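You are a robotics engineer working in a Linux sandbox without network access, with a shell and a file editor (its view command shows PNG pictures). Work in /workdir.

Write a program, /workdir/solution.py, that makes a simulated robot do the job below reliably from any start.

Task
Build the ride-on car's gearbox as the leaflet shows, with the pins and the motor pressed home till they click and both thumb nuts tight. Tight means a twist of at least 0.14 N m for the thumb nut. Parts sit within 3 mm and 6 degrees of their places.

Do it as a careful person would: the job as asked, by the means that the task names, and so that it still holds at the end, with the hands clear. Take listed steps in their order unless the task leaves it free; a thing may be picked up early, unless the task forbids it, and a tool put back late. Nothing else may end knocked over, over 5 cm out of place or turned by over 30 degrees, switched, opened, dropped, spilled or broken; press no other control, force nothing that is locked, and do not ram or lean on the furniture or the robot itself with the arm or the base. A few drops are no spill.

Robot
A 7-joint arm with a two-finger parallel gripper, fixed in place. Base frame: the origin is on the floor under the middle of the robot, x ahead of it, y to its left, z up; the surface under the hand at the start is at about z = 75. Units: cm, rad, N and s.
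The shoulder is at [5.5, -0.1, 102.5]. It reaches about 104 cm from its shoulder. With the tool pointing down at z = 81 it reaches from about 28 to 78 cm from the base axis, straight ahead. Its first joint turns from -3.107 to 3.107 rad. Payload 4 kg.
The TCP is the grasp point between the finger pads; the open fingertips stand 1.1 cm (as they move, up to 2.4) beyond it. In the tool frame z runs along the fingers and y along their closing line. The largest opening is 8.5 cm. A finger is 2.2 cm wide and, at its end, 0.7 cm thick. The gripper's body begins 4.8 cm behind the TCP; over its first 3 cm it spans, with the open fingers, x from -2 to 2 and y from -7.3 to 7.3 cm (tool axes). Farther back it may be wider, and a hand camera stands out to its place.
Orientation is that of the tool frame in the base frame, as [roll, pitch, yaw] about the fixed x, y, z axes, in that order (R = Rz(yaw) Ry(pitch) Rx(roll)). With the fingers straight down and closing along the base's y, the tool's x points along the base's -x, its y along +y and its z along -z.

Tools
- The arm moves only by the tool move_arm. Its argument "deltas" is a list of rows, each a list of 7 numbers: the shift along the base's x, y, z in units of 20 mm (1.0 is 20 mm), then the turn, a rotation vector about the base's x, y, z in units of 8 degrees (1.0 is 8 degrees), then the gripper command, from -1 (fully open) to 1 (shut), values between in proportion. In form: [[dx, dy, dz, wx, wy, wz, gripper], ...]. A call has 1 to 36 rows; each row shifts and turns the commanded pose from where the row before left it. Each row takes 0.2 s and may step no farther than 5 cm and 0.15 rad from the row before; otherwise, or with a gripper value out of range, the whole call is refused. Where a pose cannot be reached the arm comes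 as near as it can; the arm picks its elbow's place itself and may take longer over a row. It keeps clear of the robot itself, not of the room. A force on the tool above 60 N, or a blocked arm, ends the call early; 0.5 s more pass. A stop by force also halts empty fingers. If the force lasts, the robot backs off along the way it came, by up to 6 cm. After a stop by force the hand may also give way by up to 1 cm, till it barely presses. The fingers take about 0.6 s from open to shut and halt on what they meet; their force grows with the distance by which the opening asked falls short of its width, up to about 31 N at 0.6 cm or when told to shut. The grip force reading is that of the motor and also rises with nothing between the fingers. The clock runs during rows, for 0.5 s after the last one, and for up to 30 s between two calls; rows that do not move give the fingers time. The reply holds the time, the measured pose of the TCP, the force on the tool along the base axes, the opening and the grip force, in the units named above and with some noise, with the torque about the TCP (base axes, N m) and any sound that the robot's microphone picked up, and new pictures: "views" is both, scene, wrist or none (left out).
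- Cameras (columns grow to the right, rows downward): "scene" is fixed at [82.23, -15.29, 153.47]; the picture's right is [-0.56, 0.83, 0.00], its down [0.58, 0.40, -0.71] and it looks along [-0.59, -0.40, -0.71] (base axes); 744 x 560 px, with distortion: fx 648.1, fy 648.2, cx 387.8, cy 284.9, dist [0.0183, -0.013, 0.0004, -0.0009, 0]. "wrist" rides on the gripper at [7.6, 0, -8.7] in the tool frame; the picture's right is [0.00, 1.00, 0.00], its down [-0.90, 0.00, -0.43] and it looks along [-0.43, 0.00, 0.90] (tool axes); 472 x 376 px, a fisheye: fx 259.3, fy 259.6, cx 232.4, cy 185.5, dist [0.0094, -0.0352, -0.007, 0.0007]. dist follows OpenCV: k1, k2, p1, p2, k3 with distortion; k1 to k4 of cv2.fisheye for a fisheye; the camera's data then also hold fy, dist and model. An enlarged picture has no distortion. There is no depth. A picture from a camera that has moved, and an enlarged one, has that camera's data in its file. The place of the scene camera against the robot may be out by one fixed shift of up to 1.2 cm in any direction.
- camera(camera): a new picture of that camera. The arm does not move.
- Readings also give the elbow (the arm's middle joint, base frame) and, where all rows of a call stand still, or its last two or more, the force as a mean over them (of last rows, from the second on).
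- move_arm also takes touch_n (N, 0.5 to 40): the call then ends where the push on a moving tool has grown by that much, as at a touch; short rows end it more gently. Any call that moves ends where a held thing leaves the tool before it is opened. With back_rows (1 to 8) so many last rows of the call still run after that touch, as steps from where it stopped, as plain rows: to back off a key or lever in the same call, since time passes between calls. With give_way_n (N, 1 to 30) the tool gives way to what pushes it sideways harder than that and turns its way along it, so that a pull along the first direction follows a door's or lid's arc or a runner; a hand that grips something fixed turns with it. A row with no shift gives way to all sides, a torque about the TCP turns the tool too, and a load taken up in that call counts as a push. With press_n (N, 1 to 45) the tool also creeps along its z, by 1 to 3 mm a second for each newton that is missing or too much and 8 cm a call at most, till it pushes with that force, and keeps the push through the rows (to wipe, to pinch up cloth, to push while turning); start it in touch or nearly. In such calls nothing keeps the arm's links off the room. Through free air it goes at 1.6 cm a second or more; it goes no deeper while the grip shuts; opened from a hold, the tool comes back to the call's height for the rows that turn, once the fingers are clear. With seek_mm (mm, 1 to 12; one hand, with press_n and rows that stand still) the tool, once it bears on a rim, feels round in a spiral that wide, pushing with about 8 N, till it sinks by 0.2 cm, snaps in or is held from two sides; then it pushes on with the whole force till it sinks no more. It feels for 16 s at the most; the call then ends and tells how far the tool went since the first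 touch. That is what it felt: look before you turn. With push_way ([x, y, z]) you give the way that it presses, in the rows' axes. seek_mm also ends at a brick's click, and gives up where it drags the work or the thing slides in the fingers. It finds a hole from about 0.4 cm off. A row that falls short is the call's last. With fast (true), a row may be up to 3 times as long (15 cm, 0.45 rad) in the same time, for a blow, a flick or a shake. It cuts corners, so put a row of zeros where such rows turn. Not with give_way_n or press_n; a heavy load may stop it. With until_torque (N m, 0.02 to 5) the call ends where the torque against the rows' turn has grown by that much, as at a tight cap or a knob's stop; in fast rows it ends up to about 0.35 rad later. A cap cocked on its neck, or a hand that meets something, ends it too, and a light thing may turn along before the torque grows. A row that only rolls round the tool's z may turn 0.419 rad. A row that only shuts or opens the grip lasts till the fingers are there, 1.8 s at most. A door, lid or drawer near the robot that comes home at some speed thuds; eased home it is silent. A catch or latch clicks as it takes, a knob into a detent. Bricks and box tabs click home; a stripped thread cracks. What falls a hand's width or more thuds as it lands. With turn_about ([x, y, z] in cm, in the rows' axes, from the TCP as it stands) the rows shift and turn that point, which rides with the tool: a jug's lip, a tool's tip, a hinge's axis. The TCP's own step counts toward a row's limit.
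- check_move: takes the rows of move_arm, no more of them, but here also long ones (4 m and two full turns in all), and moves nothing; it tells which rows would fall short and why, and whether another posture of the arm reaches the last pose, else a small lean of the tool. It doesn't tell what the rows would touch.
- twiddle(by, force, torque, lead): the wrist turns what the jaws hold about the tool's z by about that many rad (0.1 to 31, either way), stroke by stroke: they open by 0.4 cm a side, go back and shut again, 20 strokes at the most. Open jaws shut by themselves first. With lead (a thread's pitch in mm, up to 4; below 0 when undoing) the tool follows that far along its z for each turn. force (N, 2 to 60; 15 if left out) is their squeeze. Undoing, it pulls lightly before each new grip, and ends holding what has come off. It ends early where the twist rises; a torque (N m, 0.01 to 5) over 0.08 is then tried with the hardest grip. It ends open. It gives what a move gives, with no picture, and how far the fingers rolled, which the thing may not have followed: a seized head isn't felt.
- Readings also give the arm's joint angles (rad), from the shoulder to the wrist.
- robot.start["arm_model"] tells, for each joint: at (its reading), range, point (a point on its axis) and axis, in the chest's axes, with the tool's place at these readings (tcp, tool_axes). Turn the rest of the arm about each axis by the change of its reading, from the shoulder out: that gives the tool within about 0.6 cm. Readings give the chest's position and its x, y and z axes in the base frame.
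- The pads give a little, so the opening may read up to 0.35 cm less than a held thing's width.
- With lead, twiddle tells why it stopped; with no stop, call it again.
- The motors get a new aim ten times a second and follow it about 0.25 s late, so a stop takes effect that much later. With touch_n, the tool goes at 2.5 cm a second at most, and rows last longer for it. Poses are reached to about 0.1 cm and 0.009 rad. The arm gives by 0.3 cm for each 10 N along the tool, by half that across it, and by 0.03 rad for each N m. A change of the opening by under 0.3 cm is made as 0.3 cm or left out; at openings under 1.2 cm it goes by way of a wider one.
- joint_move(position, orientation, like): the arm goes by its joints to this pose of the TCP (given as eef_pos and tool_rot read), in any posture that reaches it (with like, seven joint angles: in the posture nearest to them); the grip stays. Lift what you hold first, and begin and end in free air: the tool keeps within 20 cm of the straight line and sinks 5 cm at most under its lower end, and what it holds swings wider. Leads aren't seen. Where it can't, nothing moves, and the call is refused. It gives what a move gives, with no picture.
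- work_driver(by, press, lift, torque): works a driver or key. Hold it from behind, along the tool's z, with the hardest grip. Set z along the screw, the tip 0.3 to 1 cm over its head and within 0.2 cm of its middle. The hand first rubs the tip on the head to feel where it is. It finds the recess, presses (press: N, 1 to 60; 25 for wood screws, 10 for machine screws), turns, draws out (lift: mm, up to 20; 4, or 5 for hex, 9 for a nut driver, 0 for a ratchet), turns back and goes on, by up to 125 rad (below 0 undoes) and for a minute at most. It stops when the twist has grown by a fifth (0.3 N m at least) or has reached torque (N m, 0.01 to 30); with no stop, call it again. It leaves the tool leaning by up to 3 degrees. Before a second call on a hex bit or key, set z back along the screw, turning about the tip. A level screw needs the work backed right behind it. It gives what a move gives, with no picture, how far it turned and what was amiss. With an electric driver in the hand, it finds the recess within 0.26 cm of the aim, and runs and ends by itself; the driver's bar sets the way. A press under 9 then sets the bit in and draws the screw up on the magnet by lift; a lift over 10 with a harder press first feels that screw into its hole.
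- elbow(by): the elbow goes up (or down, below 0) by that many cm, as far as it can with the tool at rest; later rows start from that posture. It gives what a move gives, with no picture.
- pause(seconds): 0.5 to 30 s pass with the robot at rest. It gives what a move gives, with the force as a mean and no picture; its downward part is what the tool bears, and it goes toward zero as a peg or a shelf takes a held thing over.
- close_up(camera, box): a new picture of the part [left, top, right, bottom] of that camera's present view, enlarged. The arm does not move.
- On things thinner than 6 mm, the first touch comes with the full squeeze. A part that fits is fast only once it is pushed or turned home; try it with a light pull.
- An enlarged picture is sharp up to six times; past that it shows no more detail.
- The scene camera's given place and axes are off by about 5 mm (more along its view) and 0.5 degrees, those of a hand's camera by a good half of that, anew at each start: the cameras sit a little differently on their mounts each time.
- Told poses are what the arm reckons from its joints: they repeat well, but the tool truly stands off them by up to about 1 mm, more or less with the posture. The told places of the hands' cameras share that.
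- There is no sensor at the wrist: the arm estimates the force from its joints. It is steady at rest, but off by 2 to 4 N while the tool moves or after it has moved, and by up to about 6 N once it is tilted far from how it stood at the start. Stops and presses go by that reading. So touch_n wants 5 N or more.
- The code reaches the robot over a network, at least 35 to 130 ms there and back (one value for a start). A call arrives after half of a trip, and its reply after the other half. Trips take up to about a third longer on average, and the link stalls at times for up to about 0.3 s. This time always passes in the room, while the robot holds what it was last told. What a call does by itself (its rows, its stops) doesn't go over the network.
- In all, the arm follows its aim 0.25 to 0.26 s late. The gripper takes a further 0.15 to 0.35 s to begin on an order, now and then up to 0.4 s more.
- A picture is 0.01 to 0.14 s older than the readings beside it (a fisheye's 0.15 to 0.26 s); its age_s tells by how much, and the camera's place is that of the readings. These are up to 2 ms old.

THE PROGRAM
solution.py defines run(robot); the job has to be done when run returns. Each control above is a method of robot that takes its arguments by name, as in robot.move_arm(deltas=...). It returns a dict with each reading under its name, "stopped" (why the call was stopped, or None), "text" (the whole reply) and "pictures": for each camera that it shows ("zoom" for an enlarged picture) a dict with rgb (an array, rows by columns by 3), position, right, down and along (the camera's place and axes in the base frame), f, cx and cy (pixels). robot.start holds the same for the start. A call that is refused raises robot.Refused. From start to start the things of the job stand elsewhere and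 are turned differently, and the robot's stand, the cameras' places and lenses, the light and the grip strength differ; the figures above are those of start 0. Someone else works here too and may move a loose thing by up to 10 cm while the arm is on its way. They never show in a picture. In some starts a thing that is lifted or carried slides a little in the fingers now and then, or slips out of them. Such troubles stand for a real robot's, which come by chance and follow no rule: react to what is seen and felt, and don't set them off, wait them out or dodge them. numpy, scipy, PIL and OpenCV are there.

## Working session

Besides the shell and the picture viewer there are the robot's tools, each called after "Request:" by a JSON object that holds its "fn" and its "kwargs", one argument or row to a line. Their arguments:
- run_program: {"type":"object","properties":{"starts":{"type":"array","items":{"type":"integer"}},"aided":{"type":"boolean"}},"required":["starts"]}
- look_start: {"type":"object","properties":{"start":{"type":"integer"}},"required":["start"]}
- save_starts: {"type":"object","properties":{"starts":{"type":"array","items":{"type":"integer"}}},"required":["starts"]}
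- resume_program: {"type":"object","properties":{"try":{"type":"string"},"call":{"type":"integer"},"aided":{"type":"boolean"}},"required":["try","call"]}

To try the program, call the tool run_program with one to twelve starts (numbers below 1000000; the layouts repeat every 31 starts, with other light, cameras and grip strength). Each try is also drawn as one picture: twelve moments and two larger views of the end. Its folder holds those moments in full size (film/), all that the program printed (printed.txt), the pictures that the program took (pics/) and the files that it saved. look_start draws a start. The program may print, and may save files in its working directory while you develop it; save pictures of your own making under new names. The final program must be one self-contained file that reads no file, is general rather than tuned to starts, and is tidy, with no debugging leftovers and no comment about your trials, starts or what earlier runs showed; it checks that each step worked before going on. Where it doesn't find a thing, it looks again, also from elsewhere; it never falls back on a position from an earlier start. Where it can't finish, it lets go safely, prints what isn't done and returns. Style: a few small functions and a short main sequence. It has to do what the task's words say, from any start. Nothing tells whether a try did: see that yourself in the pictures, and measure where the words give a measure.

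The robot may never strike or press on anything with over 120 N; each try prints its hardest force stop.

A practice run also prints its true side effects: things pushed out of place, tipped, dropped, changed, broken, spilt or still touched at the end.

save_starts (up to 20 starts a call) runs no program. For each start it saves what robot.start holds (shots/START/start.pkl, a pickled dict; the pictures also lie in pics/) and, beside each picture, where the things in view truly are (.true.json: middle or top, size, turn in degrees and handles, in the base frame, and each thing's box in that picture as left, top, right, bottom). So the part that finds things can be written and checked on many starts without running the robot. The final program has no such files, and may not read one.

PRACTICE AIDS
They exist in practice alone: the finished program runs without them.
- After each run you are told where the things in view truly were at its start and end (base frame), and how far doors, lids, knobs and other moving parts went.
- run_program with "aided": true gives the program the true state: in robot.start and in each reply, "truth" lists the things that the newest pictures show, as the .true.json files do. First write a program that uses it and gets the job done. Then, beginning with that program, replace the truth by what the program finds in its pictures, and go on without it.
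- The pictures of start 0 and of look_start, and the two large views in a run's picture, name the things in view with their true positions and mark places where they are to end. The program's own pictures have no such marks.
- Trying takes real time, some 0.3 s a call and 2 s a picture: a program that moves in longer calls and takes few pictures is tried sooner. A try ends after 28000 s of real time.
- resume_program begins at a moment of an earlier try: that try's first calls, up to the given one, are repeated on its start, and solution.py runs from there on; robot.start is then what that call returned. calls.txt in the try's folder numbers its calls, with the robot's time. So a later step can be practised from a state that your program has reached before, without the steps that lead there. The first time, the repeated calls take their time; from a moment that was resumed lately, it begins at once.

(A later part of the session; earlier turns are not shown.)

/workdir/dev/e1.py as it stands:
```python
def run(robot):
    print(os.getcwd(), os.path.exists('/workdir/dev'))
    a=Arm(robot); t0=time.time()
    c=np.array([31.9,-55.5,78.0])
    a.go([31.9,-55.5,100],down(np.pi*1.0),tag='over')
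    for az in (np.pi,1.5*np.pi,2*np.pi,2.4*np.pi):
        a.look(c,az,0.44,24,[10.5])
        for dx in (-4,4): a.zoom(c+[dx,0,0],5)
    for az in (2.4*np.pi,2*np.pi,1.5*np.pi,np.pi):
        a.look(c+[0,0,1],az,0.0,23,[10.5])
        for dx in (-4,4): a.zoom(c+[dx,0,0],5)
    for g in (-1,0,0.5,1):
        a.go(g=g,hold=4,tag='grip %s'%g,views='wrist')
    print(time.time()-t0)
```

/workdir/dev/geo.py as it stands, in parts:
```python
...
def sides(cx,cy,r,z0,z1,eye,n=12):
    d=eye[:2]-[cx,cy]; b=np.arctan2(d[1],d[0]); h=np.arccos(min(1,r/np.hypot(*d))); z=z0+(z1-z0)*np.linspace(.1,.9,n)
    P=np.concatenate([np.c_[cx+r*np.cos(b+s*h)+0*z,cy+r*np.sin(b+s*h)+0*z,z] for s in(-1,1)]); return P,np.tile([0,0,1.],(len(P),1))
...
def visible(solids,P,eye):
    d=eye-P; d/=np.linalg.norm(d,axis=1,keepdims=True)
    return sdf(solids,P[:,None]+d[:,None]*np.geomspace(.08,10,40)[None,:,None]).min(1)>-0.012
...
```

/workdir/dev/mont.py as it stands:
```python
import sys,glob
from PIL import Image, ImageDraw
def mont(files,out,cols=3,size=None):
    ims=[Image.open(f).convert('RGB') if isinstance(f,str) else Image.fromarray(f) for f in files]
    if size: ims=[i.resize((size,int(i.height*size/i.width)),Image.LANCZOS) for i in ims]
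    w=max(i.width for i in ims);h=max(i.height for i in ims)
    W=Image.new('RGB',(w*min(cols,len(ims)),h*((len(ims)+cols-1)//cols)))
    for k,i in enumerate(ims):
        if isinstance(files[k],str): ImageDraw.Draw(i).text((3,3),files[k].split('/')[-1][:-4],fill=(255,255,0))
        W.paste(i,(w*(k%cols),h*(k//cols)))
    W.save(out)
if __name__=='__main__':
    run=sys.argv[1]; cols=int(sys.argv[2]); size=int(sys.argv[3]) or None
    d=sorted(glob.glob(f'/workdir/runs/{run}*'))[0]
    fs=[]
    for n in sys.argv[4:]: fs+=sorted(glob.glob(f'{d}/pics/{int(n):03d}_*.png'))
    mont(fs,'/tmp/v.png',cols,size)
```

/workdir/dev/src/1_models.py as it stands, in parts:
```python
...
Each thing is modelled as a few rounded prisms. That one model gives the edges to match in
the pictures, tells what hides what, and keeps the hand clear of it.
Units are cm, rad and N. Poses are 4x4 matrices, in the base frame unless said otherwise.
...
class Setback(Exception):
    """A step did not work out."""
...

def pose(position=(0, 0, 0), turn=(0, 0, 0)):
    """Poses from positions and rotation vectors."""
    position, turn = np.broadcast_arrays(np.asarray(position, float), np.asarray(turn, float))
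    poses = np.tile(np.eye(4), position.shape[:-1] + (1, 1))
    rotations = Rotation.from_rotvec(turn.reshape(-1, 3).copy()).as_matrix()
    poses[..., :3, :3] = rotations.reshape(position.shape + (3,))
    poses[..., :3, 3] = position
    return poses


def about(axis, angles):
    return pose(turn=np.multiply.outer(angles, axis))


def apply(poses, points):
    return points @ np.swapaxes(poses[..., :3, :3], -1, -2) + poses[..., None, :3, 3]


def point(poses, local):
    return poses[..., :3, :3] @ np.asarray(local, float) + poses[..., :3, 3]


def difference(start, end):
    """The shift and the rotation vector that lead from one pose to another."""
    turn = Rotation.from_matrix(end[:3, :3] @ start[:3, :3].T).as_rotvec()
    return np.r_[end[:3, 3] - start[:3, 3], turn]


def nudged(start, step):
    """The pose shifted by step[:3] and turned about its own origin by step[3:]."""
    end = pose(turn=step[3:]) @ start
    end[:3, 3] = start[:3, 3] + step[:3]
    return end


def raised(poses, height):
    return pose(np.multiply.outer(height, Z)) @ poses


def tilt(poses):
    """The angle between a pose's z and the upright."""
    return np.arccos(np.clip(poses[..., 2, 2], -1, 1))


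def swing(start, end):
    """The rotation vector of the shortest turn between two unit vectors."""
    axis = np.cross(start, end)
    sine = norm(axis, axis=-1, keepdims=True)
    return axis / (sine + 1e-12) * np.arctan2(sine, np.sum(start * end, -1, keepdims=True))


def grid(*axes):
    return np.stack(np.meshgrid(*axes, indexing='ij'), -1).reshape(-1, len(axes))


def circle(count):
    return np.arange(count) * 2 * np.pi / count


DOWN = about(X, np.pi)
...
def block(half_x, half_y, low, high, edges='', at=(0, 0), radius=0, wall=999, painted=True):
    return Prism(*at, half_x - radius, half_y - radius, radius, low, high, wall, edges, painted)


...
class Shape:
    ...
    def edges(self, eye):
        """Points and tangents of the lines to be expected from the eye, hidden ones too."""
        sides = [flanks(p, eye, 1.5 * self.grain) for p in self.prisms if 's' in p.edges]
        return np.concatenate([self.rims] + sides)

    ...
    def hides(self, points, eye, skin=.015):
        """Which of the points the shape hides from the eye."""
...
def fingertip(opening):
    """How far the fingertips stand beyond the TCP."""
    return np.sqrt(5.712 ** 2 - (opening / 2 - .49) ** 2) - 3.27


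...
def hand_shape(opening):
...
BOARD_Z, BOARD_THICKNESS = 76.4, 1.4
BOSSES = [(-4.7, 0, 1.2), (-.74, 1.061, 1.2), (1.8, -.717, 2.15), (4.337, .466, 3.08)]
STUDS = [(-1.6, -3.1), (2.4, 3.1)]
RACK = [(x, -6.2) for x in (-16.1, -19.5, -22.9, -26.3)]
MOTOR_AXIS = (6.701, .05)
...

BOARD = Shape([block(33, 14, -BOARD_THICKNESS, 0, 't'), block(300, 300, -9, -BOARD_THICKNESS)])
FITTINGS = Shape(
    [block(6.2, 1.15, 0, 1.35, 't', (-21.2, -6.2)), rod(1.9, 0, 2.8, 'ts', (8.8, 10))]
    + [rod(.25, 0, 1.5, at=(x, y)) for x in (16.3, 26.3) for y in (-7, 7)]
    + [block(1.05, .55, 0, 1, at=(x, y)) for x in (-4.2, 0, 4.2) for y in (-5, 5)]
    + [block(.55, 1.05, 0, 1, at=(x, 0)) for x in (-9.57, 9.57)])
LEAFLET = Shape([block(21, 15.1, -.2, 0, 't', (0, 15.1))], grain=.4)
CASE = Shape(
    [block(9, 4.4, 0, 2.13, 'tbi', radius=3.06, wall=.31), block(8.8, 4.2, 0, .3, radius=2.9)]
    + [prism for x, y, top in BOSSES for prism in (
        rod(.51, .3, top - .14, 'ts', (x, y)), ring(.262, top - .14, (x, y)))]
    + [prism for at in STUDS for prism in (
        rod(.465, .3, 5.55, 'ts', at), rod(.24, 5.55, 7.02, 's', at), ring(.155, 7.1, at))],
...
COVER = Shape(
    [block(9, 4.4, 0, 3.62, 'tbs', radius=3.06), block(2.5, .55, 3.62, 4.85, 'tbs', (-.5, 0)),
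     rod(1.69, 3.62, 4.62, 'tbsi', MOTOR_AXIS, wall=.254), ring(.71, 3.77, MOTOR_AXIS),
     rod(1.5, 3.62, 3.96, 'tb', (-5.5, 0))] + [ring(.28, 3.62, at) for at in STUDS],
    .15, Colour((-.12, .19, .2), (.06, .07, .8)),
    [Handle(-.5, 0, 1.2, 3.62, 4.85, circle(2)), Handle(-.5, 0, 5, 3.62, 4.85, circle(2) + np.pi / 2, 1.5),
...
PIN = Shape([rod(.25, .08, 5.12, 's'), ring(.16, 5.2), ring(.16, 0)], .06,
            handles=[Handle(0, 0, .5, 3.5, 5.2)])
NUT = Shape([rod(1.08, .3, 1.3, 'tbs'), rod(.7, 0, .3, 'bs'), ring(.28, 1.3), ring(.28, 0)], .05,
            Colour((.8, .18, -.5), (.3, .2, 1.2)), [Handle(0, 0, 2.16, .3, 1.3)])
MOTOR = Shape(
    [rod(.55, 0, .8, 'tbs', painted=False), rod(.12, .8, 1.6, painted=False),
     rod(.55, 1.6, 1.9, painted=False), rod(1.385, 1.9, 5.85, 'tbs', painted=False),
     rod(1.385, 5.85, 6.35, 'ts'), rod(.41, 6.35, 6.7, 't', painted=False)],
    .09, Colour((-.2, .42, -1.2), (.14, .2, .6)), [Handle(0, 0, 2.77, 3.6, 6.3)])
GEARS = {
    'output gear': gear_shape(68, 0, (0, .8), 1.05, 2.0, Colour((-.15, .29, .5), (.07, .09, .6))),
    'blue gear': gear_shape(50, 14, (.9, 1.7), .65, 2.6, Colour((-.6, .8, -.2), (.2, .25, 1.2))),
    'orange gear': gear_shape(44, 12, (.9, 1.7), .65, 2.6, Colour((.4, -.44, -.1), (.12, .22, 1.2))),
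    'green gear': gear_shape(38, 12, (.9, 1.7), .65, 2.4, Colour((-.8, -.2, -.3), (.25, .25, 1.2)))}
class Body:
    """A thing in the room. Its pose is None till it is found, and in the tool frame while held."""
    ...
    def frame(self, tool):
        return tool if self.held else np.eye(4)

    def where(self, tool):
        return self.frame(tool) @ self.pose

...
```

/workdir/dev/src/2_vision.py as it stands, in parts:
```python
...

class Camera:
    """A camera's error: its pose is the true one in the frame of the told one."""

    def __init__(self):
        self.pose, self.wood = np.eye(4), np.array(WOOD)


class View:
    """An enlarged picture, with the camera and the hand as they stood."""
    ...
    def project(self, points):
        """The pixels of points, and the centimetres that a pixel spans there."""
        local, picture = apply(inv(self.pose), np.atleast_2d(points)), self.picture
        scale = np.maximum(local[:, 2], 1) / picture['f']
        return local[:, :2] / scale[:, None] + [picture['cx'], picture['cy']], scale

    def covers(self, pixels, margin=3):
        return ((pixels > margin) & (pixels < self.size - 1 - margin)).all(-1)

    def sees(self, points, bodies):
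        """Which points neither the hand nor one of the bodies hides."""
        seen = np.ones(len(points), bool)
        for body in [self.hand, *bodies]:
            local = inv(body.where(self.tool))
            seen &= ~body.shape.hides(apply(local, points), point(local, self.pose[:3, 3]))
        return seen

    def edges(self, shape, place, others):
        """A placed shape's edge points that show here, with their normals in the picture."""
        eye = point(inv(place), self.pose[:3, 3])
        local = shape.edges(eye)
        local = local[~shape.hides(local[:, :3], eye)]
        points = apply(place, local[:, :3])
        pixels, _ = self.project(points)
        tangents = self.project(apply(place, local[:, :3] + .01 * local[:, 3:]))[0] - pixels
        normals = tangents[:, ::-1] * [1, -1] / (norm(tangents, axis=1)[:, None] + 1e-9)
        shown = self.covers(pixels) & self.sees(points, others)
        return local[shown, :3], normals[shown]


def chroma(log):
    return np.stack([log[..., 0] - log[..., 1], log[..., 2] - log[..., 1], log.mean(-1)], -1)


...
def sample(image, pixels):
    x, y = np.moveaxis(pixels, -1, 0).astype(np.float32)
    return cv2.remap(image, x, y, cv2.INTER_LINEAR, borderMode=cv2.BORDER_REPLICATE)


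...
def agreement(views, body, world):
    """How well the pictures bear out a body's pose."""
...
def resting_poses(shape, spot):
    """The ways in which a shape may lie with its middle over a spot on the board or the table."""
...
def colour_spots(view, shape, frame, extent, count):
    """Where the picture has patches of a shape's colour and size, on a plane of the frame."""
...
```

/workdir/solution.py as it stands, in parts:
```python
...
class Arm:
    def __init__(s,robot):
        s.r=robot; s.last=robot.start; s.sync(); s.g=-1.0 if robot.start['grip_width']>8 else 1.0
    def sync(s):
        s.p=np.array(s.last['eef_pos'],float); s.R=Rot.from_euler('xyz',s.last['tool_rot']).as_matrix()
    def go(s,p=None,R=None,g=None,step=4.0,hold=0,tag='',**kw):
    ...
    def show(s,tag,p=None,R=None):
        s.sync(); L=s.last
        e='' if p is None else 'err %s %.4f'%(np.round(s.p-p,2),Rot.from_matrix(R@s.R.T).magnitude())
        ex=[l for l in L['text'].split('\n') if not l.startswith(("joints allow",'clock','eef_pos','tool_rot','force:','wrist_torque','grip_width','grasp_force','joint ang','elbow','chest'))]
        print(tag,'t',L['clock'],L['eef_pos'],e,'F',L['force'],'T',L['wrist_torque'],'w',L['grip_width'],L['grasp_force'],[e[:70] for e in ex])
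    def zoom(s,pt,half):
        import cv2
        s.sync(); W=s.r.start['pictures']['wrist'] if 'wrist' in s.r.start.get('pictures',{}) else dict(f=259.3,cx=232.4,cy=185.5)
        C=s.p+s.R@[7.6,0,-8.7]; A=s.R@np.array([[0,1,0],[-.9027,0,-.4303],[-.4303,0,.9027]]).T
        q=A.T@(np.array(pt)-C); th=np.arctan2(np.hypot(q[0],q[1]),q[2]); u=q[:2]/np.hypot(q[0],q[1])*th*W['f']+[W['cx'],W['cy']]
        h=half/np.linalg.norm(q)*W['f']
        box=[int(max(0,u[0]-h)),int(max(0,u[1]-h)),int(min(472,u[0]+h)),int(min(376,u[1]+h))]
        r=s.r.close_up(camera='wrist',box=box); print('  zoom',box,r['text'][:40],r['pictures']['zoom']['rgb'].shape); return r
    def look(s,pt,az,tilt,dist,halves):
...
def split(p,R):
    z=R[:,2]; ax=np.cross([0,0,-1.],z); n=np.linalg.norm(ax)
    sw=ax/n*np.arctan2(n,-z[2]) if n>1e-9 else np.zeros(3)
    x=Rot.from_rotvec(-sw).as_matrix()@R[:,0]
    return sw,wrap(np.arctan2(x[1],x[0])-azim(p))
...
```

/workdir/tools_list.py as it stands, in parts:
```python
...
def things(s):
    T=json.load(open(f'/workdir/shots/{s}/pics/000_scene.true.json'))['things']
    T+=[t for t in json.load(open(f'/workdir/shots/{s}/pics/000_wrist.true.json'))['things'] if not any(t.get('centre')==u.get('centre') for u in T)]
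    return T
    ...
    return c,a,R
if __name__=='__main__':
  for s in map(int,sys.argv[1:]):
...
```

```bash
cd /workdir/dev/src; cat > 3_arm.py <<'E'
# ---------------------------------------------------------------- the arm

SHOULDER = np.array([6, 0, 102.5])
UPPER_ARM, FOREARM, HAND = 42.08, 31.44, 30.95
LENS = np.array([7.6, 0, -8.7])
LENS_POSE = pose(LENS) @ about(Y, -.4448) @ about(Z, np.pi / 2)
SAFE_Z = BOARD_Z + 8.4      # above the studs and all that stands on the board
ROOM = 3.0                  # a gap this wide counts as free


def wrist_of(tools):
    return point(tools, (0, 0, -HAND)) - SHOULDER


def heading_of(vectors):
    return np.arctan2(vectors[..., 1], vectors[..., 0])


def strain(tools):
    """How awkward tool poses are for the arm with its elbow up; infinite out of reach."""
    wrist = wrist_of(tools)
    span = norm(wrist, axis=-1)
    cosine = (span ** 2 + FOREARM ** 2 - UPPER_ARM ** 2) / (2 * span * FOREARM)
    slope = np.arccos(wrist[..., 2] / span) + np.arccos(np.clip(cosine, -1, 1))
    hand = inv(about(Z, heading_of(wrist)) @ about(Y, slope)) @ tools
    roll = np.arctan(hand[..., 1, 2] / (hand[..., 0, 2] + 1e-9))
    hand = about(Z, -roll) @ hand
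    bend = np.arctan2(hand[..., 0, 2], hand[..., 2, 2])
    twist = heading_of(-(about(Y, -bend) @ hand)[..., 0])
    reached = ((span > 26.3) & (span < 71.7) & (abs(bend) < 1.9) & (abs(twist) < 2.7)
               & (norm((tools[..., :3, 3] - SHOULDER)[..., :2], axis=-1) > 20))
    cost = .05 * twist ** 4 / 4 + .4 * roll ** 2 + 2 * np.maximum(.35 - bend, 0) + .2 * np.maximum(span - 68, 0)
    return np.where(reached, cost, np.inf)


def posture(tool):
    """A tool pose as position, lean, and twist against the arm's heading."""
    lean = swing(-Z, tool[:3, 2])
    twist = heading_of((pose(turn=-lean) @ tool)[:, 0]) - heading_of(wrist_of(tool))
    return np.r_[tool[:3, 3], lean, (twist + np.pi) % (2 * np.pi) - np.pi]


def tools_at(postures):
    """The tool poses of postures, drawn in or pushed out to where the arm reaches."""
    tools = pose(postures[:, :3], postures[:, 3:6]) @ DOWN
    wrist = wrist_of(tools)
    flat, rise = norm(wrist[:, :2], axis=1), wrist[:, 2]
    wanted = np.clip(flat, np.sqrt(np.maximum(26 ** 2 - rise ** 2, 225)), np.sqrt(72 ** 2 - rise ** 2))
    tools[:, :2, 3] += wrist[:, :2] * (wanted / flat - 1)[:, None]
    return tools @ about(Z, -heading_of(wrist) - postures[:, 6])


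def eased(change, step):
    """Fractions of a move that starts and ends gently, in rows of about step at the most."""
    rows = int(1.5 * max(norm(change[:3]) / step, norm(change[3:]) / .13)) + 1
    return (1 - np.cos(np.linspace(0, np.pi, rows + 1)[1:, None])) / 2


def leg(start, end):
    return start + eased(end - start, 3.5) * (end - start)


def clearance(points, tools, bodies):
    """For each tool pose, the least gap between points that ride with it and the bodies."""
    cloud = apply(tools, points)
    gaps = np.full(cloud.shape[:-1], ROOM)
    for body in bodies:
        near = norm(cloud - body.centre, axis=-1) < body.shape.radius + ROOM
        gaps[near] = np.minimum(gaps[near], body.distance(cloud[near]))
    return gaps.min(-1)


def crowding(gaps, least=.1):
    return np.where(gaps > least, .3 / np.maximum(gaps, least) - .3 / ROOM, np.inf)


class Arm:
    """The robot, with the pose that it was last told, what it holds and its cameras."""

    def __init__(self, robot):
        self.robot, self.lenses = robot, robot.start['pictures']
        self.cameras = {'wrist': Camera(), 'scene': Camera()}
        self.load, self.opening, self.clicked = None, 8.5, False
        self.read(robot.start)
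        self.aim = self.tool

    def read(self, reply):
        self.reply, self.width = reply, reply['grip_width']
        self.tool = pose(reply['eef_pos'], Rotation.from_euler('xyz', reply['tool_rot']).as_rotvec())
        self.clicked |= 'snap' in reply['text']

    def call(self, control, **arguments):
        """Uses a control that moves the arm by itself; tells why it stopped."""
        self.read(getattr(self.robot, control)(**arguments))
        self.aim = self.tool
        return self.reply['stopped'] or ''

    def follow(self, path, hold=1, **options):
        """Goes through tool poses; tells whether a touch ended the move early."""
        steps, last = [], self.aim
        for target in list(path) + [path[-1]] * hold:
            change, last = difference(last, target), target
            count = int(max(norm(change[:3]) / 4.8, norm(change[3:]) / .145)) + 1
            steps += [change / count] * count
        for first in range(0, len(steps), 36):
            rows = [[*(step[:3] / 2), *np.degrees(step[3:] / 8), 1 - self.opening / 4.25]
                    for step in steps[first:first + 36]]
            self.read(self.robot.move_arm(deltas=np.array(rows).tolist(), **options))
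            if self.reply['stopped']:
                break
        stopped = self.reply['stopped'] or ''
        self.aim = self.tool if stopped else last
        if self.load and self.width < .2:
            self.let_go()
            raise Setback('it slipped out of the fingers')
        if stopped and 'as much as was ask' not in stopped:
            raise Setback(stopped)
        return bool(stopped)

    def glide(self, target, step=1.0, **options):
        """Goes straight to a pose."""
        change = difference(self.aim, target)
        return self.follow([nudged(self.aim, part * change) for part in eased(change, step)], **options)

    def grip(self, opening):
        self.opening = min(opening, 8.5)
        self.follow([self.aim], hold=2)

    def let_go(self):
        self.load.pose, self.load.held, self.load = self.load.where(self.tool), False, None

    def outline(self):
        """Points on the hand and on what it holds, in the tool frame."""
        points = hand_shape(round(min(max(self.width, self.opening), 8.5), 1)).skin
        return np.r_[points, apply(self.load.pose, self.load.shape.skin)] if self.load else points

    def travel(self, target, obstacles):
        """Goes up, over the things on the board and down to a pose."""
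        start, end, points = posture(self.aim), posture(target), self.outline()
        start[6] += 2 * np.pi * round((self.reply['joint angles'][6] - start[6]) / (2 * np.pi))
        routes = []
        for extra, power in ((0, 1), (0, 3), (0, .4), (8, 1), (8, 3), (8, .4), (18, 1)):
            parts = np.r_[[[0]], eased(end - start, 3.5)]
            over = start + (end - start) * parts ** np.repeat([1, power], [3, 4])
            lowest = apply(tools_at(over), points)[..., 2].min(1)
            over[:, 2] += np.maximum(SAFE_Z + extra - lowest, 0)
            routes.append((clearance(points, tools_at(over), obstacles).min(), over))
            if routes[-1][0] > 1:
                break
        over = max(routes, key=lambda route: route[0])[1]
        self.follow([*tools_at(np.r_[leg(start, over[0]), over[1:], leg(over[-1], end)]), target])
        if norm(difference(self.tool, target) * np.repeat([1, 15], 3)) > .6:
            self.aim = self.tool
            raise Setback('the arm did not get there')

    def settle(self, target, local):
        """Goes to a pose, and repeats small moves till a point of the tool frame is right over its place."""
        wanted = point(target, local)
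        for attempt in range(8):
            self.glide(target, step=.4)
            miss = (wanted - point(self.tool, local)) * [1, 1, 0]
            if norm(miss) < .025 + .004 * attempt:
                return
            target = pose(.6 * miss) @ target

    def eye(self, name, tool):
        """The true pose of a camera."""
        lens = self.lenses[name]
        axes = Rotation.from_matrix(np.c_[lens['right'], lens['down'], lens['along']]).as_rotvec()
        return (tool @ LENS_POSE if name == 'wrist' else pose(lens['position'], axes)) @ self.cameras[name].pose

    def zoom(self, name, target, half):
        """An enlarged picture round a point, in a list that is empty if the camera does not cover it."""
        lens, local = self.lenses[name], point(inv(self.eye(name, self.tool)), target)
        off_axis = np.arctan2(norm(local[:2]), local[2])
        spread = off_axis if name == 'wrist' else np.tan(min(off_axis, 1.5))
        pixel = [lens['cx'], lens['cy']] + lens['f'] * spread * local[:2] / (norm(local[:2]) + 1e-9)
        size, half = lens['rgb'].shape[1::-1], max(20, lens['f'] * np.arctan(half / norm(local)))
        low, high = np.clip(pixel - half, 0, size), np.clip(pixel + half, 0, size)
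        if (high - low).min() < 25:
            return []
        picture = self.robot.close_up(camera=name, box=np.r_[low, high].astype(int).tolist())['pictures']['zoom']
        return [View(picture, self.cameras[name], self.tool, self.width)]


E
cat > 4_job.py <<'E'
# ---------------------------------------------------------------- the things of the job

# A part starts to go in with its origin at the mouth, a point of the base. It has caught at
# the depth bite and is home at the depth travel. It is measured at the height hover.
Seat = namedtuple('Seat', 'base mouth travel bite hover')
Grasp = namedtuple('Grasp', 'tool width cost')

FOUND = .55                                     # the agreement at which a thing counts as seen
FIXED = (.08, .08, .03, .002, .002, .004)       # how far the clamped case may have shifted
STANDING = (.12, .12, .06, .015, .015, .015)
IN_HAND = (.15, .05, .15, .01, .04, .01)
SCENE_SHIFT = (.15, .15, .05, .0002, .0002, .0002)
PLAY = 1.3                                      # how much wider than a part the fingers open


class Cell:
    """The arm and what is known of the things round it."""

    def __init__(self, robot):
        self.arm = Arm(robot)
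        self.board, self.fittings = Body('board', BOARD), Body('fittings', FITTINGS)
        self.case, self.leaflet = Body('case', CASE), Body('leaflet', LEAFLET)
        self.pins = [Body(f'pin {n + 1}', PIN, Seat(self.case, boss, boss[2] - .3, .15, .7))
                     for n, boss in enumerate(BOSSES)]
        gears = [Body(name, shape, Seat(pin, (0, 0, 5.2), 5.5 - boss[2], .3, .7))
                 for (name, shape), pin, boss in zip(GEARS.items(), self.pins, BOSSES)]
        cover = Body('cover', COVER, Seat(self.case, (0, 0, 3.68), 1.55, .35, .7))
        nuts = [Body(f'thumb nut {n + 1}', NUT, Seat(self.case, (*stud, 7.1), 1.2, .3, .7))
                for n, stud in enumerate(STUDS)]
        motor = Body('motor', MOTOR, Seat(cover, (*MOTOR_AXIS, 3.77), 1.85, 1.0, 1.4))
        self.parts = [*self.pins, *gears, cover, *nuts, motor]
        self.to_do = list(self.parts)

    @property
    def world(self):
        return [body for body in (self.board, self.fittings, self.case, self.leaflet, *self.parts)
                if body.pose is not None]

    def obstacles(self, *but):
        return [body for body in self.world if not body.held and body not in but]

    def go(self, target):
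        self.arm.travel(target, self.obstacles())


def mouth_of(part):
    return point(part.seat.base.pose, part.seat.mouth)


def depth_of(part, tool):
    return mouth_of(part)[2] - part.where(tool)[2, 3]


def engaged(part):
    """Whether a part that is not held stands in its seat, if not yet home."""
    return (norm((part.pose[:3, 3] - mouth_of(part))[:2]) < .3 and tilt(part.pose) < .1
            and part.seat.bite - .15 < depth_of(part, None) < part.seat.travel + .4)


def at_home(part):
    return engaged(part) and depth_of(part, None) > part.seat.travel - .22


# ---------------------------------------------------------------- finding things

def viewpoints(target, distance, twists, leans):
    """Tool poses from which the wrist camera sees a point, clear above the fingers."""
    twist, lean = grid(twists, leans).T
    turns = about(Z, heading_of(target - SHOULDER)) @ about(Y, -lean) @ about(Z, twist) @ DOWN
    return pose(target - point(turns, LENS + distance * np.array([-.2, 0, .98]))) @ turns


def look(cell, target, distance, half, sides=(0,), twists=np.arange(-2, 2.1, .5), slant=0):
    """Wrist pictures of a point, taken about from above and from places side by side."""
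    tools = viewpoints(target, distance, twists, np.arange(-.6, 1, .1))
    stations = tools[:, None] @ pose(np.multiply.outer(sides, Y))
    rays = tools[:, :3, :3] @ [-.2, 0, .98]
    outward = np.arcsin(rays[:, :2] @ (target - SHOULDER)[:2] / norm((target - SHOULDER)[:2]))
    gaps = clearance(cell.arm.outline(), stations, cell.obstacles())
    cost = (strain(stations) + crowding(gaps, 1)).max(1) + 4 * (outward - slant) ** 2 + .1 * abs(
        np.array([posture(tool)[6] for tool in tools]))
    if not np.isfinite(cost.min()):
        raise Setback('there is no place to look from')
    views = []
    for station in stations[cost.argmin()]:
        cell.go(station)
        views += cell.arm.zoom('wrist', target, half)
    return views


def spot_case(cell):
    """Finds the case roughly in the scene camera's picture."""
    arm, case = cell.arm, cell.case
    view, = arm.zoom('scene', point(arm.eye('scene', None), 100 * Z), 200)
    results = [(0, None)]
    for _, spot in colour_spots(view, CASE, pose(BOARD_Z * Z), ((-40, 80), (-80, 80)), 10):
        if 28 < norm((spot - SHOULDER)[:2]) < 72:
            guesses = raised(resting_poses(CASE, spot), BOARD_THICKNESS / 2)
            results.append((search([view], case, [], guesses, 4, rise=0), case.pose))
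    score, place = max(results, key=lambda result: result[0])
    case.pose = place if place is None else pose([*place[:2, 3], BOARD_Z], heading_of(place[:, 0]) * Z)
    return score > FOUND / 2


def measure_case(cell):
    """Measures the case, and with it the wrist camera's error, from four sides."""
    case, centre = cell.case, cell.case.centre - 2 * Z
    views = look(cell, centre, 30, 13, twists=[0])
    if search(views, case, [], case.pose @ about(Z, circle(2)), 3, rise=0) < FOUND:
        return False
    centre = case.centre - 2 * Z
    for twist, distance, slant in ((-1.6, 22, 0), (1.6, 22, 0), (0, 22, -.35)):
        views += look(cell, centre, distance, 10.5, twists=[twist], slant=slant)
    case.pose = pose([*case.pose[:2, 3], BOARD_Z], heading_of(case.pose[:, 0]) * Z)
    fit(views, {case: (1, 1, .03, .001, .001, .05), views[0].camera: (.3, .3, .3, .01, .01, .01)}, [case], jump=1.2)
    return agreement(views, case, [case]) > FOUND


def find_case(cell):
    """Finds the case; where the arm may hide it, swings the arm aside and looks again."""
    arm, start = cell.arm, posture(cell.arm.tool)
    arm.call('elbow', by=30)
    for turn in (.7, -.7, 0):
        if spot_case(cell) and measure_case(cell):
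            cell.board.pose = cell.fittings.pose = cell.case.pose
            return
        cell.case.pose = None
        heading = heading_of(start[:3] - SHOULDER) + turn
        cell.go(about(Z, heading) @ pose((38, 0, 108)) @ DOWN)
    raise Setback('the case was not found')


def overview(cell, shift=0):
    """Wrist pictures that cover the board and its surroundings."""
    stations = apply(cell.board.pose, grid(np.array([-33, -11, 11, 33]) + shift, [2], [0]))
    return [view for station in stations for view in look(cell, station, 42, 25)]


def measure_bench(cell, views):
    """Measures the board, its colour, the scene camera's error and the leaflet."""
    arm, board = cell.arm, cell.board
    fit(views, {board: (.3, .3, .01, .001, .001, .02)}, cell.world, reaches=(.5, .3, .2))
    cell.fittings.pose = board.pose
    scene = arm.zoom('scene', board.pose[:3, 3], 45)
    wood = apply(board.pose, grid(np.arange(-30, 30), np.arange(-12, 12), [0]))
    for group in (views, scene):
        colours = [sample(view.log, view.project(wood)[0][None])[0, view.covers(view.project(wood)[0])]
                   for view in group]
        group[0].camera.wood = np.median(chroma(np.concatenate(colours)), 0)
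    still, free = (.001,) * 3 + (.0001,) * 3, (.8, .8, .8, .01, .01, .01)
    fit(scene + arm.zoom('scene', cell.case.centre, 11), {cell.case: still, scene[0].camera: free}, cell.world, jump=2.5)
    guess = board.pose @ pose((16, 17.5, -BOARD_THICKNESS), (1.067, 0, 0))
    cell.leaflet.pose = guess
    search(scene + views, cell.leaflet, cell.world, guess[None], 14, rise=0)


def examine(cell, part, views, spot, reach):
    """Searches pictures for a part near a spot, on the bench or on top of the gearbox."""
    guesses, rise = resting_poses(part.shape, spot), 1.0
    if (abs(point(inv(cell.case.pose), spot)[:2]) < (10.5, 6)).all():
        guesses, rise = raised(guesses, 4), 4.2
    return search(views, part, cell.world, guesses, reach, rise)


def taken(cell, part):
    """Whether another part of the same kind is known to be there."""
    return any(norm(body.centre - part.centre) < 1 for body in cell.obstacles(part) if body.shape is part.shape)


def survey(cell, views):
    """Finds the loose parts roughly, by colour and then by shape."""
    loose = [part for part in cell.to_do if part.shape.colour]
    for part in loose:
        part.pose = None
    for part in loose:
        spots, results = [], [(FOUND / 2, None)]
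        for _, spot in sorted((spot for view in views for spot in colour_spots(
                view, part.shape, cell.board.pose, ((-48, 48), (-22, 26)), 4)), key=lambda spot: -spot[0]):
            if len(spots) < 5 and all(norm(spot - other) > max(2, part.shape.radius) for other in spots):
                spots.append(spot)
        for spot in spots:
            near = sorted(views, key=lambda view: norm(view.project(spot)[0] - view.size / 2))[:2]
            near = [view for view in near if view.covers(view.project(spot)[0], 0).all()]
            score = examine(cell, part, near, spot, 2 + part.shape.radius / 3)
            if not taken(cell, part):
                results.append((score, part.pose))
        part.pose = max(results, key=lambda result: result[0])[1]


def inspect(cell, part):
    """Measures a part from close by; tells whether it is still about where it was."""
    spot, size = part.centre, part.shape.radius
    views = look(cell, spot, 21 + size / 2, size + 2.5, sides=(-5, 5))
    if examine(cell, part, views, spot, 2) < FOUND or taken(cell, part):
        return False
    fit(views, {part: (.3, .3, .3, .1, .1, .1)}, cell.world, reaches=(.1, .07, .05, .05))
    if tilt(part.pose) < .045:
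        part.pose = nudged(part.pose, np.r_[0, 0, 0, swing(part.pose[:3, 2], Z)])
    return True


def find(cell, part):
    """Finds a part where it was last seen, or else anywhere round the board."""
    for shift in (0, 6, None):
        if part.pose is not None and inspect(cell, part):
            return
        part.pose = None
        if shift is not None:
            survey(cell, overview(cell, shift))
    raise Setback('it was not found')


# ---------------------------------------------------------------- choosing grasps

def pad_fit(handle, leans):
    """Shifts of the pads against a handle's middle, and for each lean how poorly they hold it."""
    across, depth = grid(np.arange(-.8, .81, .2), np.arange(-.4, 1.6, .05)).T
    length = handle.high - handle.low
    line = np.linspace(-length / 2, length / 2, 40)[:, None, None]
    x, z = line * np.sin(leans)[:, None] - across, -line * np.cos(leans)[:, None] - depth
    held = np.mean((abs(x) < 1.08) & (z < 0) & (z > -3.7), 0)
    cost = 3 * (1 - held) + .6 * abs(across) + .5 * abs(depth - length / 2)
    return np.c_[across, 0 * across, depth - fingertip(handle.width)], np.where(held * length > .22, cost, np.inf)


def grasps(cell, part):
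    """The grasps, as tool poses in the part's frame, that the arm can make where it lies."""
    leans, found = np.radians(np.arange(-144, 145, 6)), []
    for handle in part.shape.handles:
        shifts, pad_cost = pad_fit(handle, leans)
        tips = np.concatenate([grid([-1.1, 0, 1.1], [-half - .7, -half, half, half + .7], [fingertip(handle.width)])
                               for half in (handle.width / 2 + .1, (handle.width + PLAY) / 2)])
        middle = pose((handle.x, handle.y, (handle.low + handle.high) / 2))
        frames = middle @ about(Z, handle.headings)[:, None] @ DOWN @ about(Y, leans)
        slant = np.pi - tilt(part.pose @ frames)
        usable = (slant < 1.1) & np.isfinite(strain(part.pose @ frames))
        for heading, lean in zip(*np.nonzero(usable)):
            tools = frames[heading, lean] @ pose(shifts)
            cost = np.where(clearance(tips[12:], part.pose @ tools, [part]) > .13, pad_cost[lean], np.inf)
            cost[clearance(tips, part.pose @ tools, [cell.board]) < .1] = np.inf
            found.append(Grasp(tools[cost.argmin()], handle.width, cost.min() + handle.cost
                               + 2.5 * abs(leans[lean]) + .6 * slant[heading, lean] ** 2))
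    return [grasp for grasp in found if np.isfinite(grasp.cost)]


def approach_cost(cell, part, grasp):
    """What it costs to come in to a grasp and to lift the part from there."""
    hand, tool = hand_shape(round(min(grasp.width + PLAY, 8.5), 1)).skin, part.pose @ grasp.tool
    tools = np.r_[tool @ pose(np.outer([0, -2, -4], Z)), [raised(tool, 3)]]
    gaps = clearance(hand, tools, cell.obstacles(part, cell.board))
    body = clearance(hand[hand[:, 2] < -1.5], tools[:1], [part, cell.board])
    return (strain(tools) + crowding(np.minimum(gaps, body - .3))).max()


def best_seating(cell, part, held, width):
    """The cost and the turn about the upright of the best way to bring a held part home."""
    turns = about(Z, circle(24) if part.shape.symmetric else circle(1))
    homes = pose(mouth_of(part) - part.seat.travel * Z - cell.case.pose[:3, 3]) @ cell.case.pose @ turns
    tools, hand = homes @ inv(held), hand_shape(round(min(width + .8, 8.5), 1)).skin
    gaps = np.minimum(*clearance(hand, raised(tools, [[0], [2]]), cell.obstacles(part)))
    scene = cell.arm.eye('scene', None)[:3, 3] - mouth_of(part)
    facing = np.cos(heading_of(tools[:, :3, 0]) - heading_of(scene))
    cost = strain(raised(tools, [[0], [8]])).max(0) + crowding(gaps) + .6 * (1 + facing)
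    return cost.min(), turns[cost.argmin()]


def choose_grasp(cell, part):
    """The best grasp from which the part can go in, else the best to set it down anew with."""
    options = []
    for grasp in sorted(grasps(cell, part), key=lambda grasp: grasp.cost):
        if options and grasp.cost > min(cost for cost, _ in options):
            break
        cost = grasp.cost + approach_cost(cell, part, grasp)
        if np.isfinite(cost):
            options.append((cost + min(best_seating(cell, part, inv(grasp.tool), grasp.width)[0], 6), grasp))
    if not options:
        raise Setback('the hand cannot get at it')
    return min(options, key=lambda option: option[0])[1]


# ---------------------------------------------------------------- handling

def pick(cell, part):
    """Takes a part, after a last look at whether it is still there."""
    arm, grasp = cell.arm, choose_grasp(cell, part)
    arm.opening = min(grasp.width + PLAY, 8.5)
    cell.go(part.pose @ grasp.tool @ pose(-4 * Z))
    views = arm.zoom('wrist', part.centre, part.shape.radius + 1)
    fit(views, {part: (.15, .15, .04, .01, .01, .01)}, cell.world)
    if agreement(views, part, cell.world) < FOUND * .7:
        raise Setback('it is no longer there')
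    target = part.pose @ grasp.tool
    arm.glide(target, step=.45, touch_n=7)
    if norm(arm.tool[:3, 3] - target[:3, 3]) > .3:
        raise Setback('the fingers met something')
    arm.grip(0)
    if abs(arm.width - grasp.width) > .3:
        raise Setback('the fingers missed it')
    slip = (inv(arm.tool) @ target)[:3, 3] * [1, 0, 1]
    part.pose, part.held, arm.load = pose(slip) @ inv(grasp.tool), True, part
    arm.glide(raised(arm.aim, 3))


def release(arm, rise):
    """Opens the fingers a little and draws the hand back."""
    arm.glide(raised(arm.aim, arm.tool[2, 3] - arm.aim[2, 3]), hold=0)
    if arm.load:
        arm.let_go()
    arm.grip(arm.width + .8)
    arm.glide(arm.aim @ pose(-rise * Z))


def free_spot(cell, part):
    """A place on the board with room round it, at an easy reach."""
    spots = apply(cell.board.pose, grid(np.arange(-27, 28, 1.5), np.arange(-7, 10, 1.5), [.5]))
    room = np.min([body.distance(spots) for body in cell.obstacles(part, cell.board)], 0)
    reach = norm((spots - SHOULDER)[:, :2], axis=1)
    return spots[np.argmax(np.minimum(room, part.shape.radius + 4) - .1 * abs(reach - 55))] - .5 * Z


def set_down(cell, part):
    """Puts a held part on a free spot, as nearly upright as the hand can lean."""
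    arm, spot = cell.arm, free_spot(cell, part)
    upright = np.arctan2(-part.pose[0, 2], -part.pose[2, 2])
    heading, lean = grid(circle(24), np.clip(upright, -1.1, 1.1) * np.linspace(.6, 1, 11)).T
    turns = about(Z, heading) @ DOWN @ about(Y, lean)
    places = spot - point(turns @ part.pose, part.shape.centre)
    places[:, 2] = spot[2] - apply(turns @ part.pose, part.shape.hull)[..., 2].min(1)
    tools, hand = pose(places) @ turns, hand_shape(round(min(arm.width + .8, 8.5), 1)).skin
    gaps = np.minimum(clearance(np.r_[hand, arm.outline()], tools, cell.obstacles(cell.board)),
                      clearance(hand[hand[:, 2] < -1.5], tools, [cell.board]) - .3)
    cost = strain(raised(tools, [[0], [6]])).max(0) + crowding(gaps) + 6 * tilt(tools @ part.pose)
    if not np.isfinite(cost.min()):
        raise Setback('there is no room to set it down')
    cell.go(raised(tools[cost.argmin()], 1.5))
    arm.glide(raised(arm.aim, -1.7), step=.25, touch_n=5)
    release(arm, 4)


def seating_pose(cell, part, turn, depth, offset=(0, 0)):
    """The tool pose that has a held part at some depth in its seat."""
    place = cell.case.pose @ turn
    place[:3, 3] = mouth_of(part) + [*offset, -depth]
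    return place @ inv(part.pose)


def sight_seat(cell, part, turn):
    """Carries a held part to where the wrist camera sees its seat past it, and measures both."""
    arm, mouth = cell.arm, mouth_of(part)
    tool = seating_pose(cell, part, turn, mouth[2] - SAFE_Z)
    marks = mouth + (.4 + part.shape.radius / 3) * about(Z, circle(8))[:, :3, 0]
    hand = hand_shape(round(arm.width, 1))
    for back, way in grid([0, 2, 3.5, 5, 7, 10, 13], np.radians([180, 90, -90])):
        heading = heading_of(tool[:3, 0]) + way
        station = pose(back * np.array([np.cos(heading), np.sin(heading), 0])) @ tool
        seen = visible(marks, point(station, LENS), [(hand, station), (part.shape, station @ part.pose)])
        if seen.all() and np.isfinite(strain(station)):
            break
    cell.go(station)
    views = arm.zoom('wrist', mouth, part.shape.radius + 1.5)
    fit(views, {part.seat.base: spread_of(part.seat.base)}, cell.world)
    held = arm.zoom('wrist', point(part.where(arm.tool), part.shape.centre), part.shape.radius + 1.2)
    fit(held, {part: IN_HAND}, cell.world, jump=.8)
    return views


def spread_of(base):
    return STANDING if base.shape is PIN else FIXED


def measure_gap(cell, part, seat_views):
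    """Measures a held part against its seat just below it, with both cameras."""
    arm, base = cell.arm, part.seat.base
    centre, size = point(part.where(arm.tool), part.shape.centre), part.shape.radius + 1.2
    views = seat_views + arm.zoom('wrist', centre, size) + arm.zoom('scene', centre - Z, size + 1)
    fit(views, {part: IN_HAND, base: spread_of(base), arm.cameras['scene']: SCENE_SHIFT}, cell.world)


def lower(arm, part, depth, step):
    """Lowers a held part toward a depth till it bears; tells the depth that it got to."""
    arm.glide(raised(arm.aim, depth_of(part, arm.aim) - depth), step=step, touch_n=6)
    return depth_of(part, arm.tool)


def enter(cell, part, turn):
    """Brings a held part into the mouth of its seat, measuring anew after each miss."""
    arm, seat = cell.arm, part.seat
    seat_views = sight_seat(cell, part, turn)
    cell.go(seating_pose(cell, part, turn, -seat.hover))
    offsets = [(0, 0)] * 3 + [r * np.array([np.cos(a), np.sin(a)]) for r, a in grid([.1, .19], circle(5) * 2)]
    for offset in offsets:
        measure_gap(cell, part, seat_views)
        arm.settle(seating_pose(cell, part, turn, -.2, offset), part.pose[:3, 3])
        if lower(arm, part, seat.bite + .35, .15) > seat.bite:
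            return
        arm.glide(raised(arm.aim, depth_of(part, arm.aim) + seat.hover))
    raise Setback('it does not go in')


def slide_home(arm, part, depth):
    """Lowers a held part to a depth, turning it to and fro where teeth stand on teeth."""
    for sweep in (.35, -.7, .7, -.7, .9, -1.1, 0):
        if lower(arm, part, depth + .3, .25) > depth - .13 or not sweep:
            return
        arm.glide(raised(arm.aim, arm.tool[2, 3] - arm.aim[2, 3] - .2), hold=0)
        axis = pose(part.where(arm.aim)[:3, 3])
        arm.follow(axis @ about(Z, np.linspace(0, sweep, int(abs(sweep) / .06))) @ inv(axis) @ arm.aim)


def press(arm, stroke):
    """Pushes down in small steps till there is a click, or the force or the stroke is used up."""
    floor = arm.tool[2, 3] - stroke
    while not arm.clicked and arm.tool[2, 3] > floor and arm.tool[2, 3] - arm.aim[2, 3] < 1.45:
        arm.follow([raised(arm.aim, -.15)], hold=2)


def check(cell, part):
    """Measures a part that was just let go, from where the hand is."""
    arm, base, size = cell.arm, part.seat.base, part.shape.radius + 1.5
    views = arm.zoom('wrist', part.centre, size) + arm.zoom('scene', part.centre, size + 1)
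    fit(views, {part: (.15, .15, .3, .02, .02, .02), base: spread_of(base), arm.cameras['scene']: SCENE_SHIFT}, cell.world)
    if agreement(views[:1], part, cell.world) < FOUND * .6 or not engaged(part):
        raise Setback('it does not stand in its seat')


def insert(cell, part, turn):
    arm, seat = cell.arm, part.seat
    enter(cell, part, turn)
    if part.shape is not PIN:
        slide_home(arm, part, seat.travel - (.5 if part.shape is NUT else .1 if part.shape is MOTOR else 0))
    if part.shape in (PIN, MOTOR):
        press(arm, seat.travel - depth_of(part, arm.tool) + .4)
    release(arm, 4.5)
    part.pose[2, 3] = max(part.pose[2, 3], mouth_of(part)[2] - seat.travel)
    check(cell, part)


def stand_over(cell, part, height, opening):
    """Brings the fingertips straight down over a part's axis, to some height above its foot."""
    arm = cell.arm
    tools = pose(point(part.pose, height * Z) + fingertip(opening) * Z) @ about(Z, circle(24)) @ DOWN
    gaps = clearance(hand_shape(opening).skin, tools, cell.obstacles(part))
    twists = np.array([posture(tool)[6] for tool in tools])
    target = tools[np.argmin(strain(tools) + crowding(gaps, -9) * 0 + abs(twists))]
    arm.opening = opening
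    cell.go(raised(target, 2.5))
    arm.settle(raised(target, 1), (0, 0, 0))
    arm.glide(raised(arm.aim, -1), step=.25, touch_n=7)


def press_home(cell, part):
    """Presses a part that has not yet clicked with the shut fingertips."""
    arm = cell.arm
    left = part.seat.travel - depth_of(part, None)
    stand_over(cell, part, part.shape.hull[:, 2].max() + .3, 0)
    press(arm, left + .9)
    arm.glide(raised(arm.tool, 4))
    part.pose = raised(part.pose, -left) if arm.clicked else part.pose
    check(cell, part)
    if not arm.clicked:
        raise Setback('it has not clicked')


def tighten(cell, nut):
    """Runs a thumb nut down its stud till the twist reaches 0.2 N m."""
    arm = cell.arm
    stand_over(cell, nut, .55, 3.2)
    for _ in range(8):
        stopped = arm.call('twiddle', by=31, force=15, torque=.2, lead=.8)
        if stopped:
            break
    arm.opening = arm.width
    arm.glide(raised(arm.aim, 4))
    nut.pose[2, 3] = mouth_of(nut)[2] - nut.seat.travel
    check(cell, nut)
    if 'torque asked for' not in stopped:
        raise Setback('it is not tight')


def attempt(cell, part):
    """One go at a part; tells whether it is home."""
    find(cell, part)
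    if not (at_home(part) or engaged(part) and part.shape in (PIN, NUT, MOTOR)):
        pick(cell, part)
        cost, turn = best_seating(cell, part, part.pose, cell.arm.width)
        if not np.isfinite(cost):
            return False
        cell.arm.clicked = False
        insert(cell, part, turn)
    if part.shape is NUT:
        tighten(cell, part)
    elif part.shape in (PIN, MOTOR) and not cell.arm.clicked:
        press_home(cell, part)
    return at_home(part)


def clear_hand(cell):
    """Sets down what the hand holds, and draws the hand up."""
    arm = cell.arm
    for _ in range(3):
        try:
            if arm.load:
                set_down(cell, arm.load)
            else:
                release(arm, 0)
                cell.go(raised(arm.aim, max(0, SAFE_Z + 6 - arm.aim[2, 3])))
            return
        except Setback as setback:
            print(f'clearing the hand: {setback}')


def install(cell, part):
    cell.arm.clicked = False
    for _ in range(7):
        try:
            if attempt(cell, part):
                return
        except Setback as setback:
            print(f'{part.name}: {setback}')
        clear_hand(cell)
    raise Setback(f'the {part.name} is not in place')


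def prepare(cell):
    find_case(cell)
    views = overview(cell)
    measure_bench(cell, views)
    for pin, hole in zip(cell.pins, RACK):
        pin.pose = cell.board.pose @ pose((*hole, 0))
    survey(cell, views)


def run(robot):
    cell = Cell(robot)
    try:
        prepare(cell)
        while cell.to_do:
            install(cell, cell.to_do[0])
            cell.to_do.pop(0)
    except (Setback, robot.Refused) as setback:
        print(f'Stopped: {setback}. Not done:', ', '.join(part.name for part in cell.to_do))
    clear_hand(cell)
E
python3 - <<'E'
import re
s=open('2_vision.py').read()
old=s[s.index("    def sees(self, points, bodies):"):s.index("    def edges(self, shape, place, others):")]
s=s.replace(old,"")
s=s.replace("""        shown = self.covers(pixels) & self.sees(points, others)
        return""","""        placed = [(body.shape, body.where(self.tool)) for body in (self.hand, *others)]
        shown = self.covers(pixels) & visible(points, self.pose[:3, 3], placed)
        return""")
s=s.replace('''class Camera:''','''def visible(points, eye, placed):
    """Which points none of the placed shapes hides from the eye."""
    seen = np.ones(len(points), bool)
    for shape, place in placed:
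        local, lens = apply(inv(place), points), point(inv(place), eye)
        rays = (lens - local) / norm(lens - local, axis=1)[:, None]
        near = seen & (norm(np.cross(shape.centre - local, rays), axis=1) < shape.radius)
        if near.any():
            seen[near] = ~shape.hides(local[near], lens)
    return seen


class Camera:''')
open('2_vision.py','w').write(s)
s=open('1_models.py').read()
s=s.replace("block(21, 15.1, -.2, 0, 't', (0, 15.1))","block(21, 15.1, -8, 0, 't', (0, 15.1))")
s=s.replace("block(300, 300, -9, -BOARD_THICKNESS)","block(90, 60, -30, -BOARD_THICKNESS)")
open('1_models.py','w').write(s)
E
cd ..; cat > hooks.py <<'E'


# ================= dev hooks =================
import os, sys, time, pickle, functools, traceback
DEV = dict(calls=0, n=0, cell=None, truth={}, depth=0)
def rd(x, k=2): return np.round(np.asarray(x, float), k).tolist()
def log(*a):
    c = DEV['cell']; print('%6.0f #%d' % (c.arm.reply['clock'] if c else 0, DEV['calls']), ' ' * DEV['depth'], *a, file=DEV['log'], flush=True)
class Rec:
    def __init__(s, r): s.r = r; s.start = r.start; s.Refused = r.Refused
    def __getattr__(s, n):
        def f(**k):
            DEV['calls'] += 1
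            try: r = getattr(s.r, n)(**k)
            except s.Refused as e: log('REFUSED', n, e); raise
            if 'truth' in r:
                for t in r['truth']: DEV['truth'].setdefault(t['name'], []).append(t)
            if n != 'close_up':
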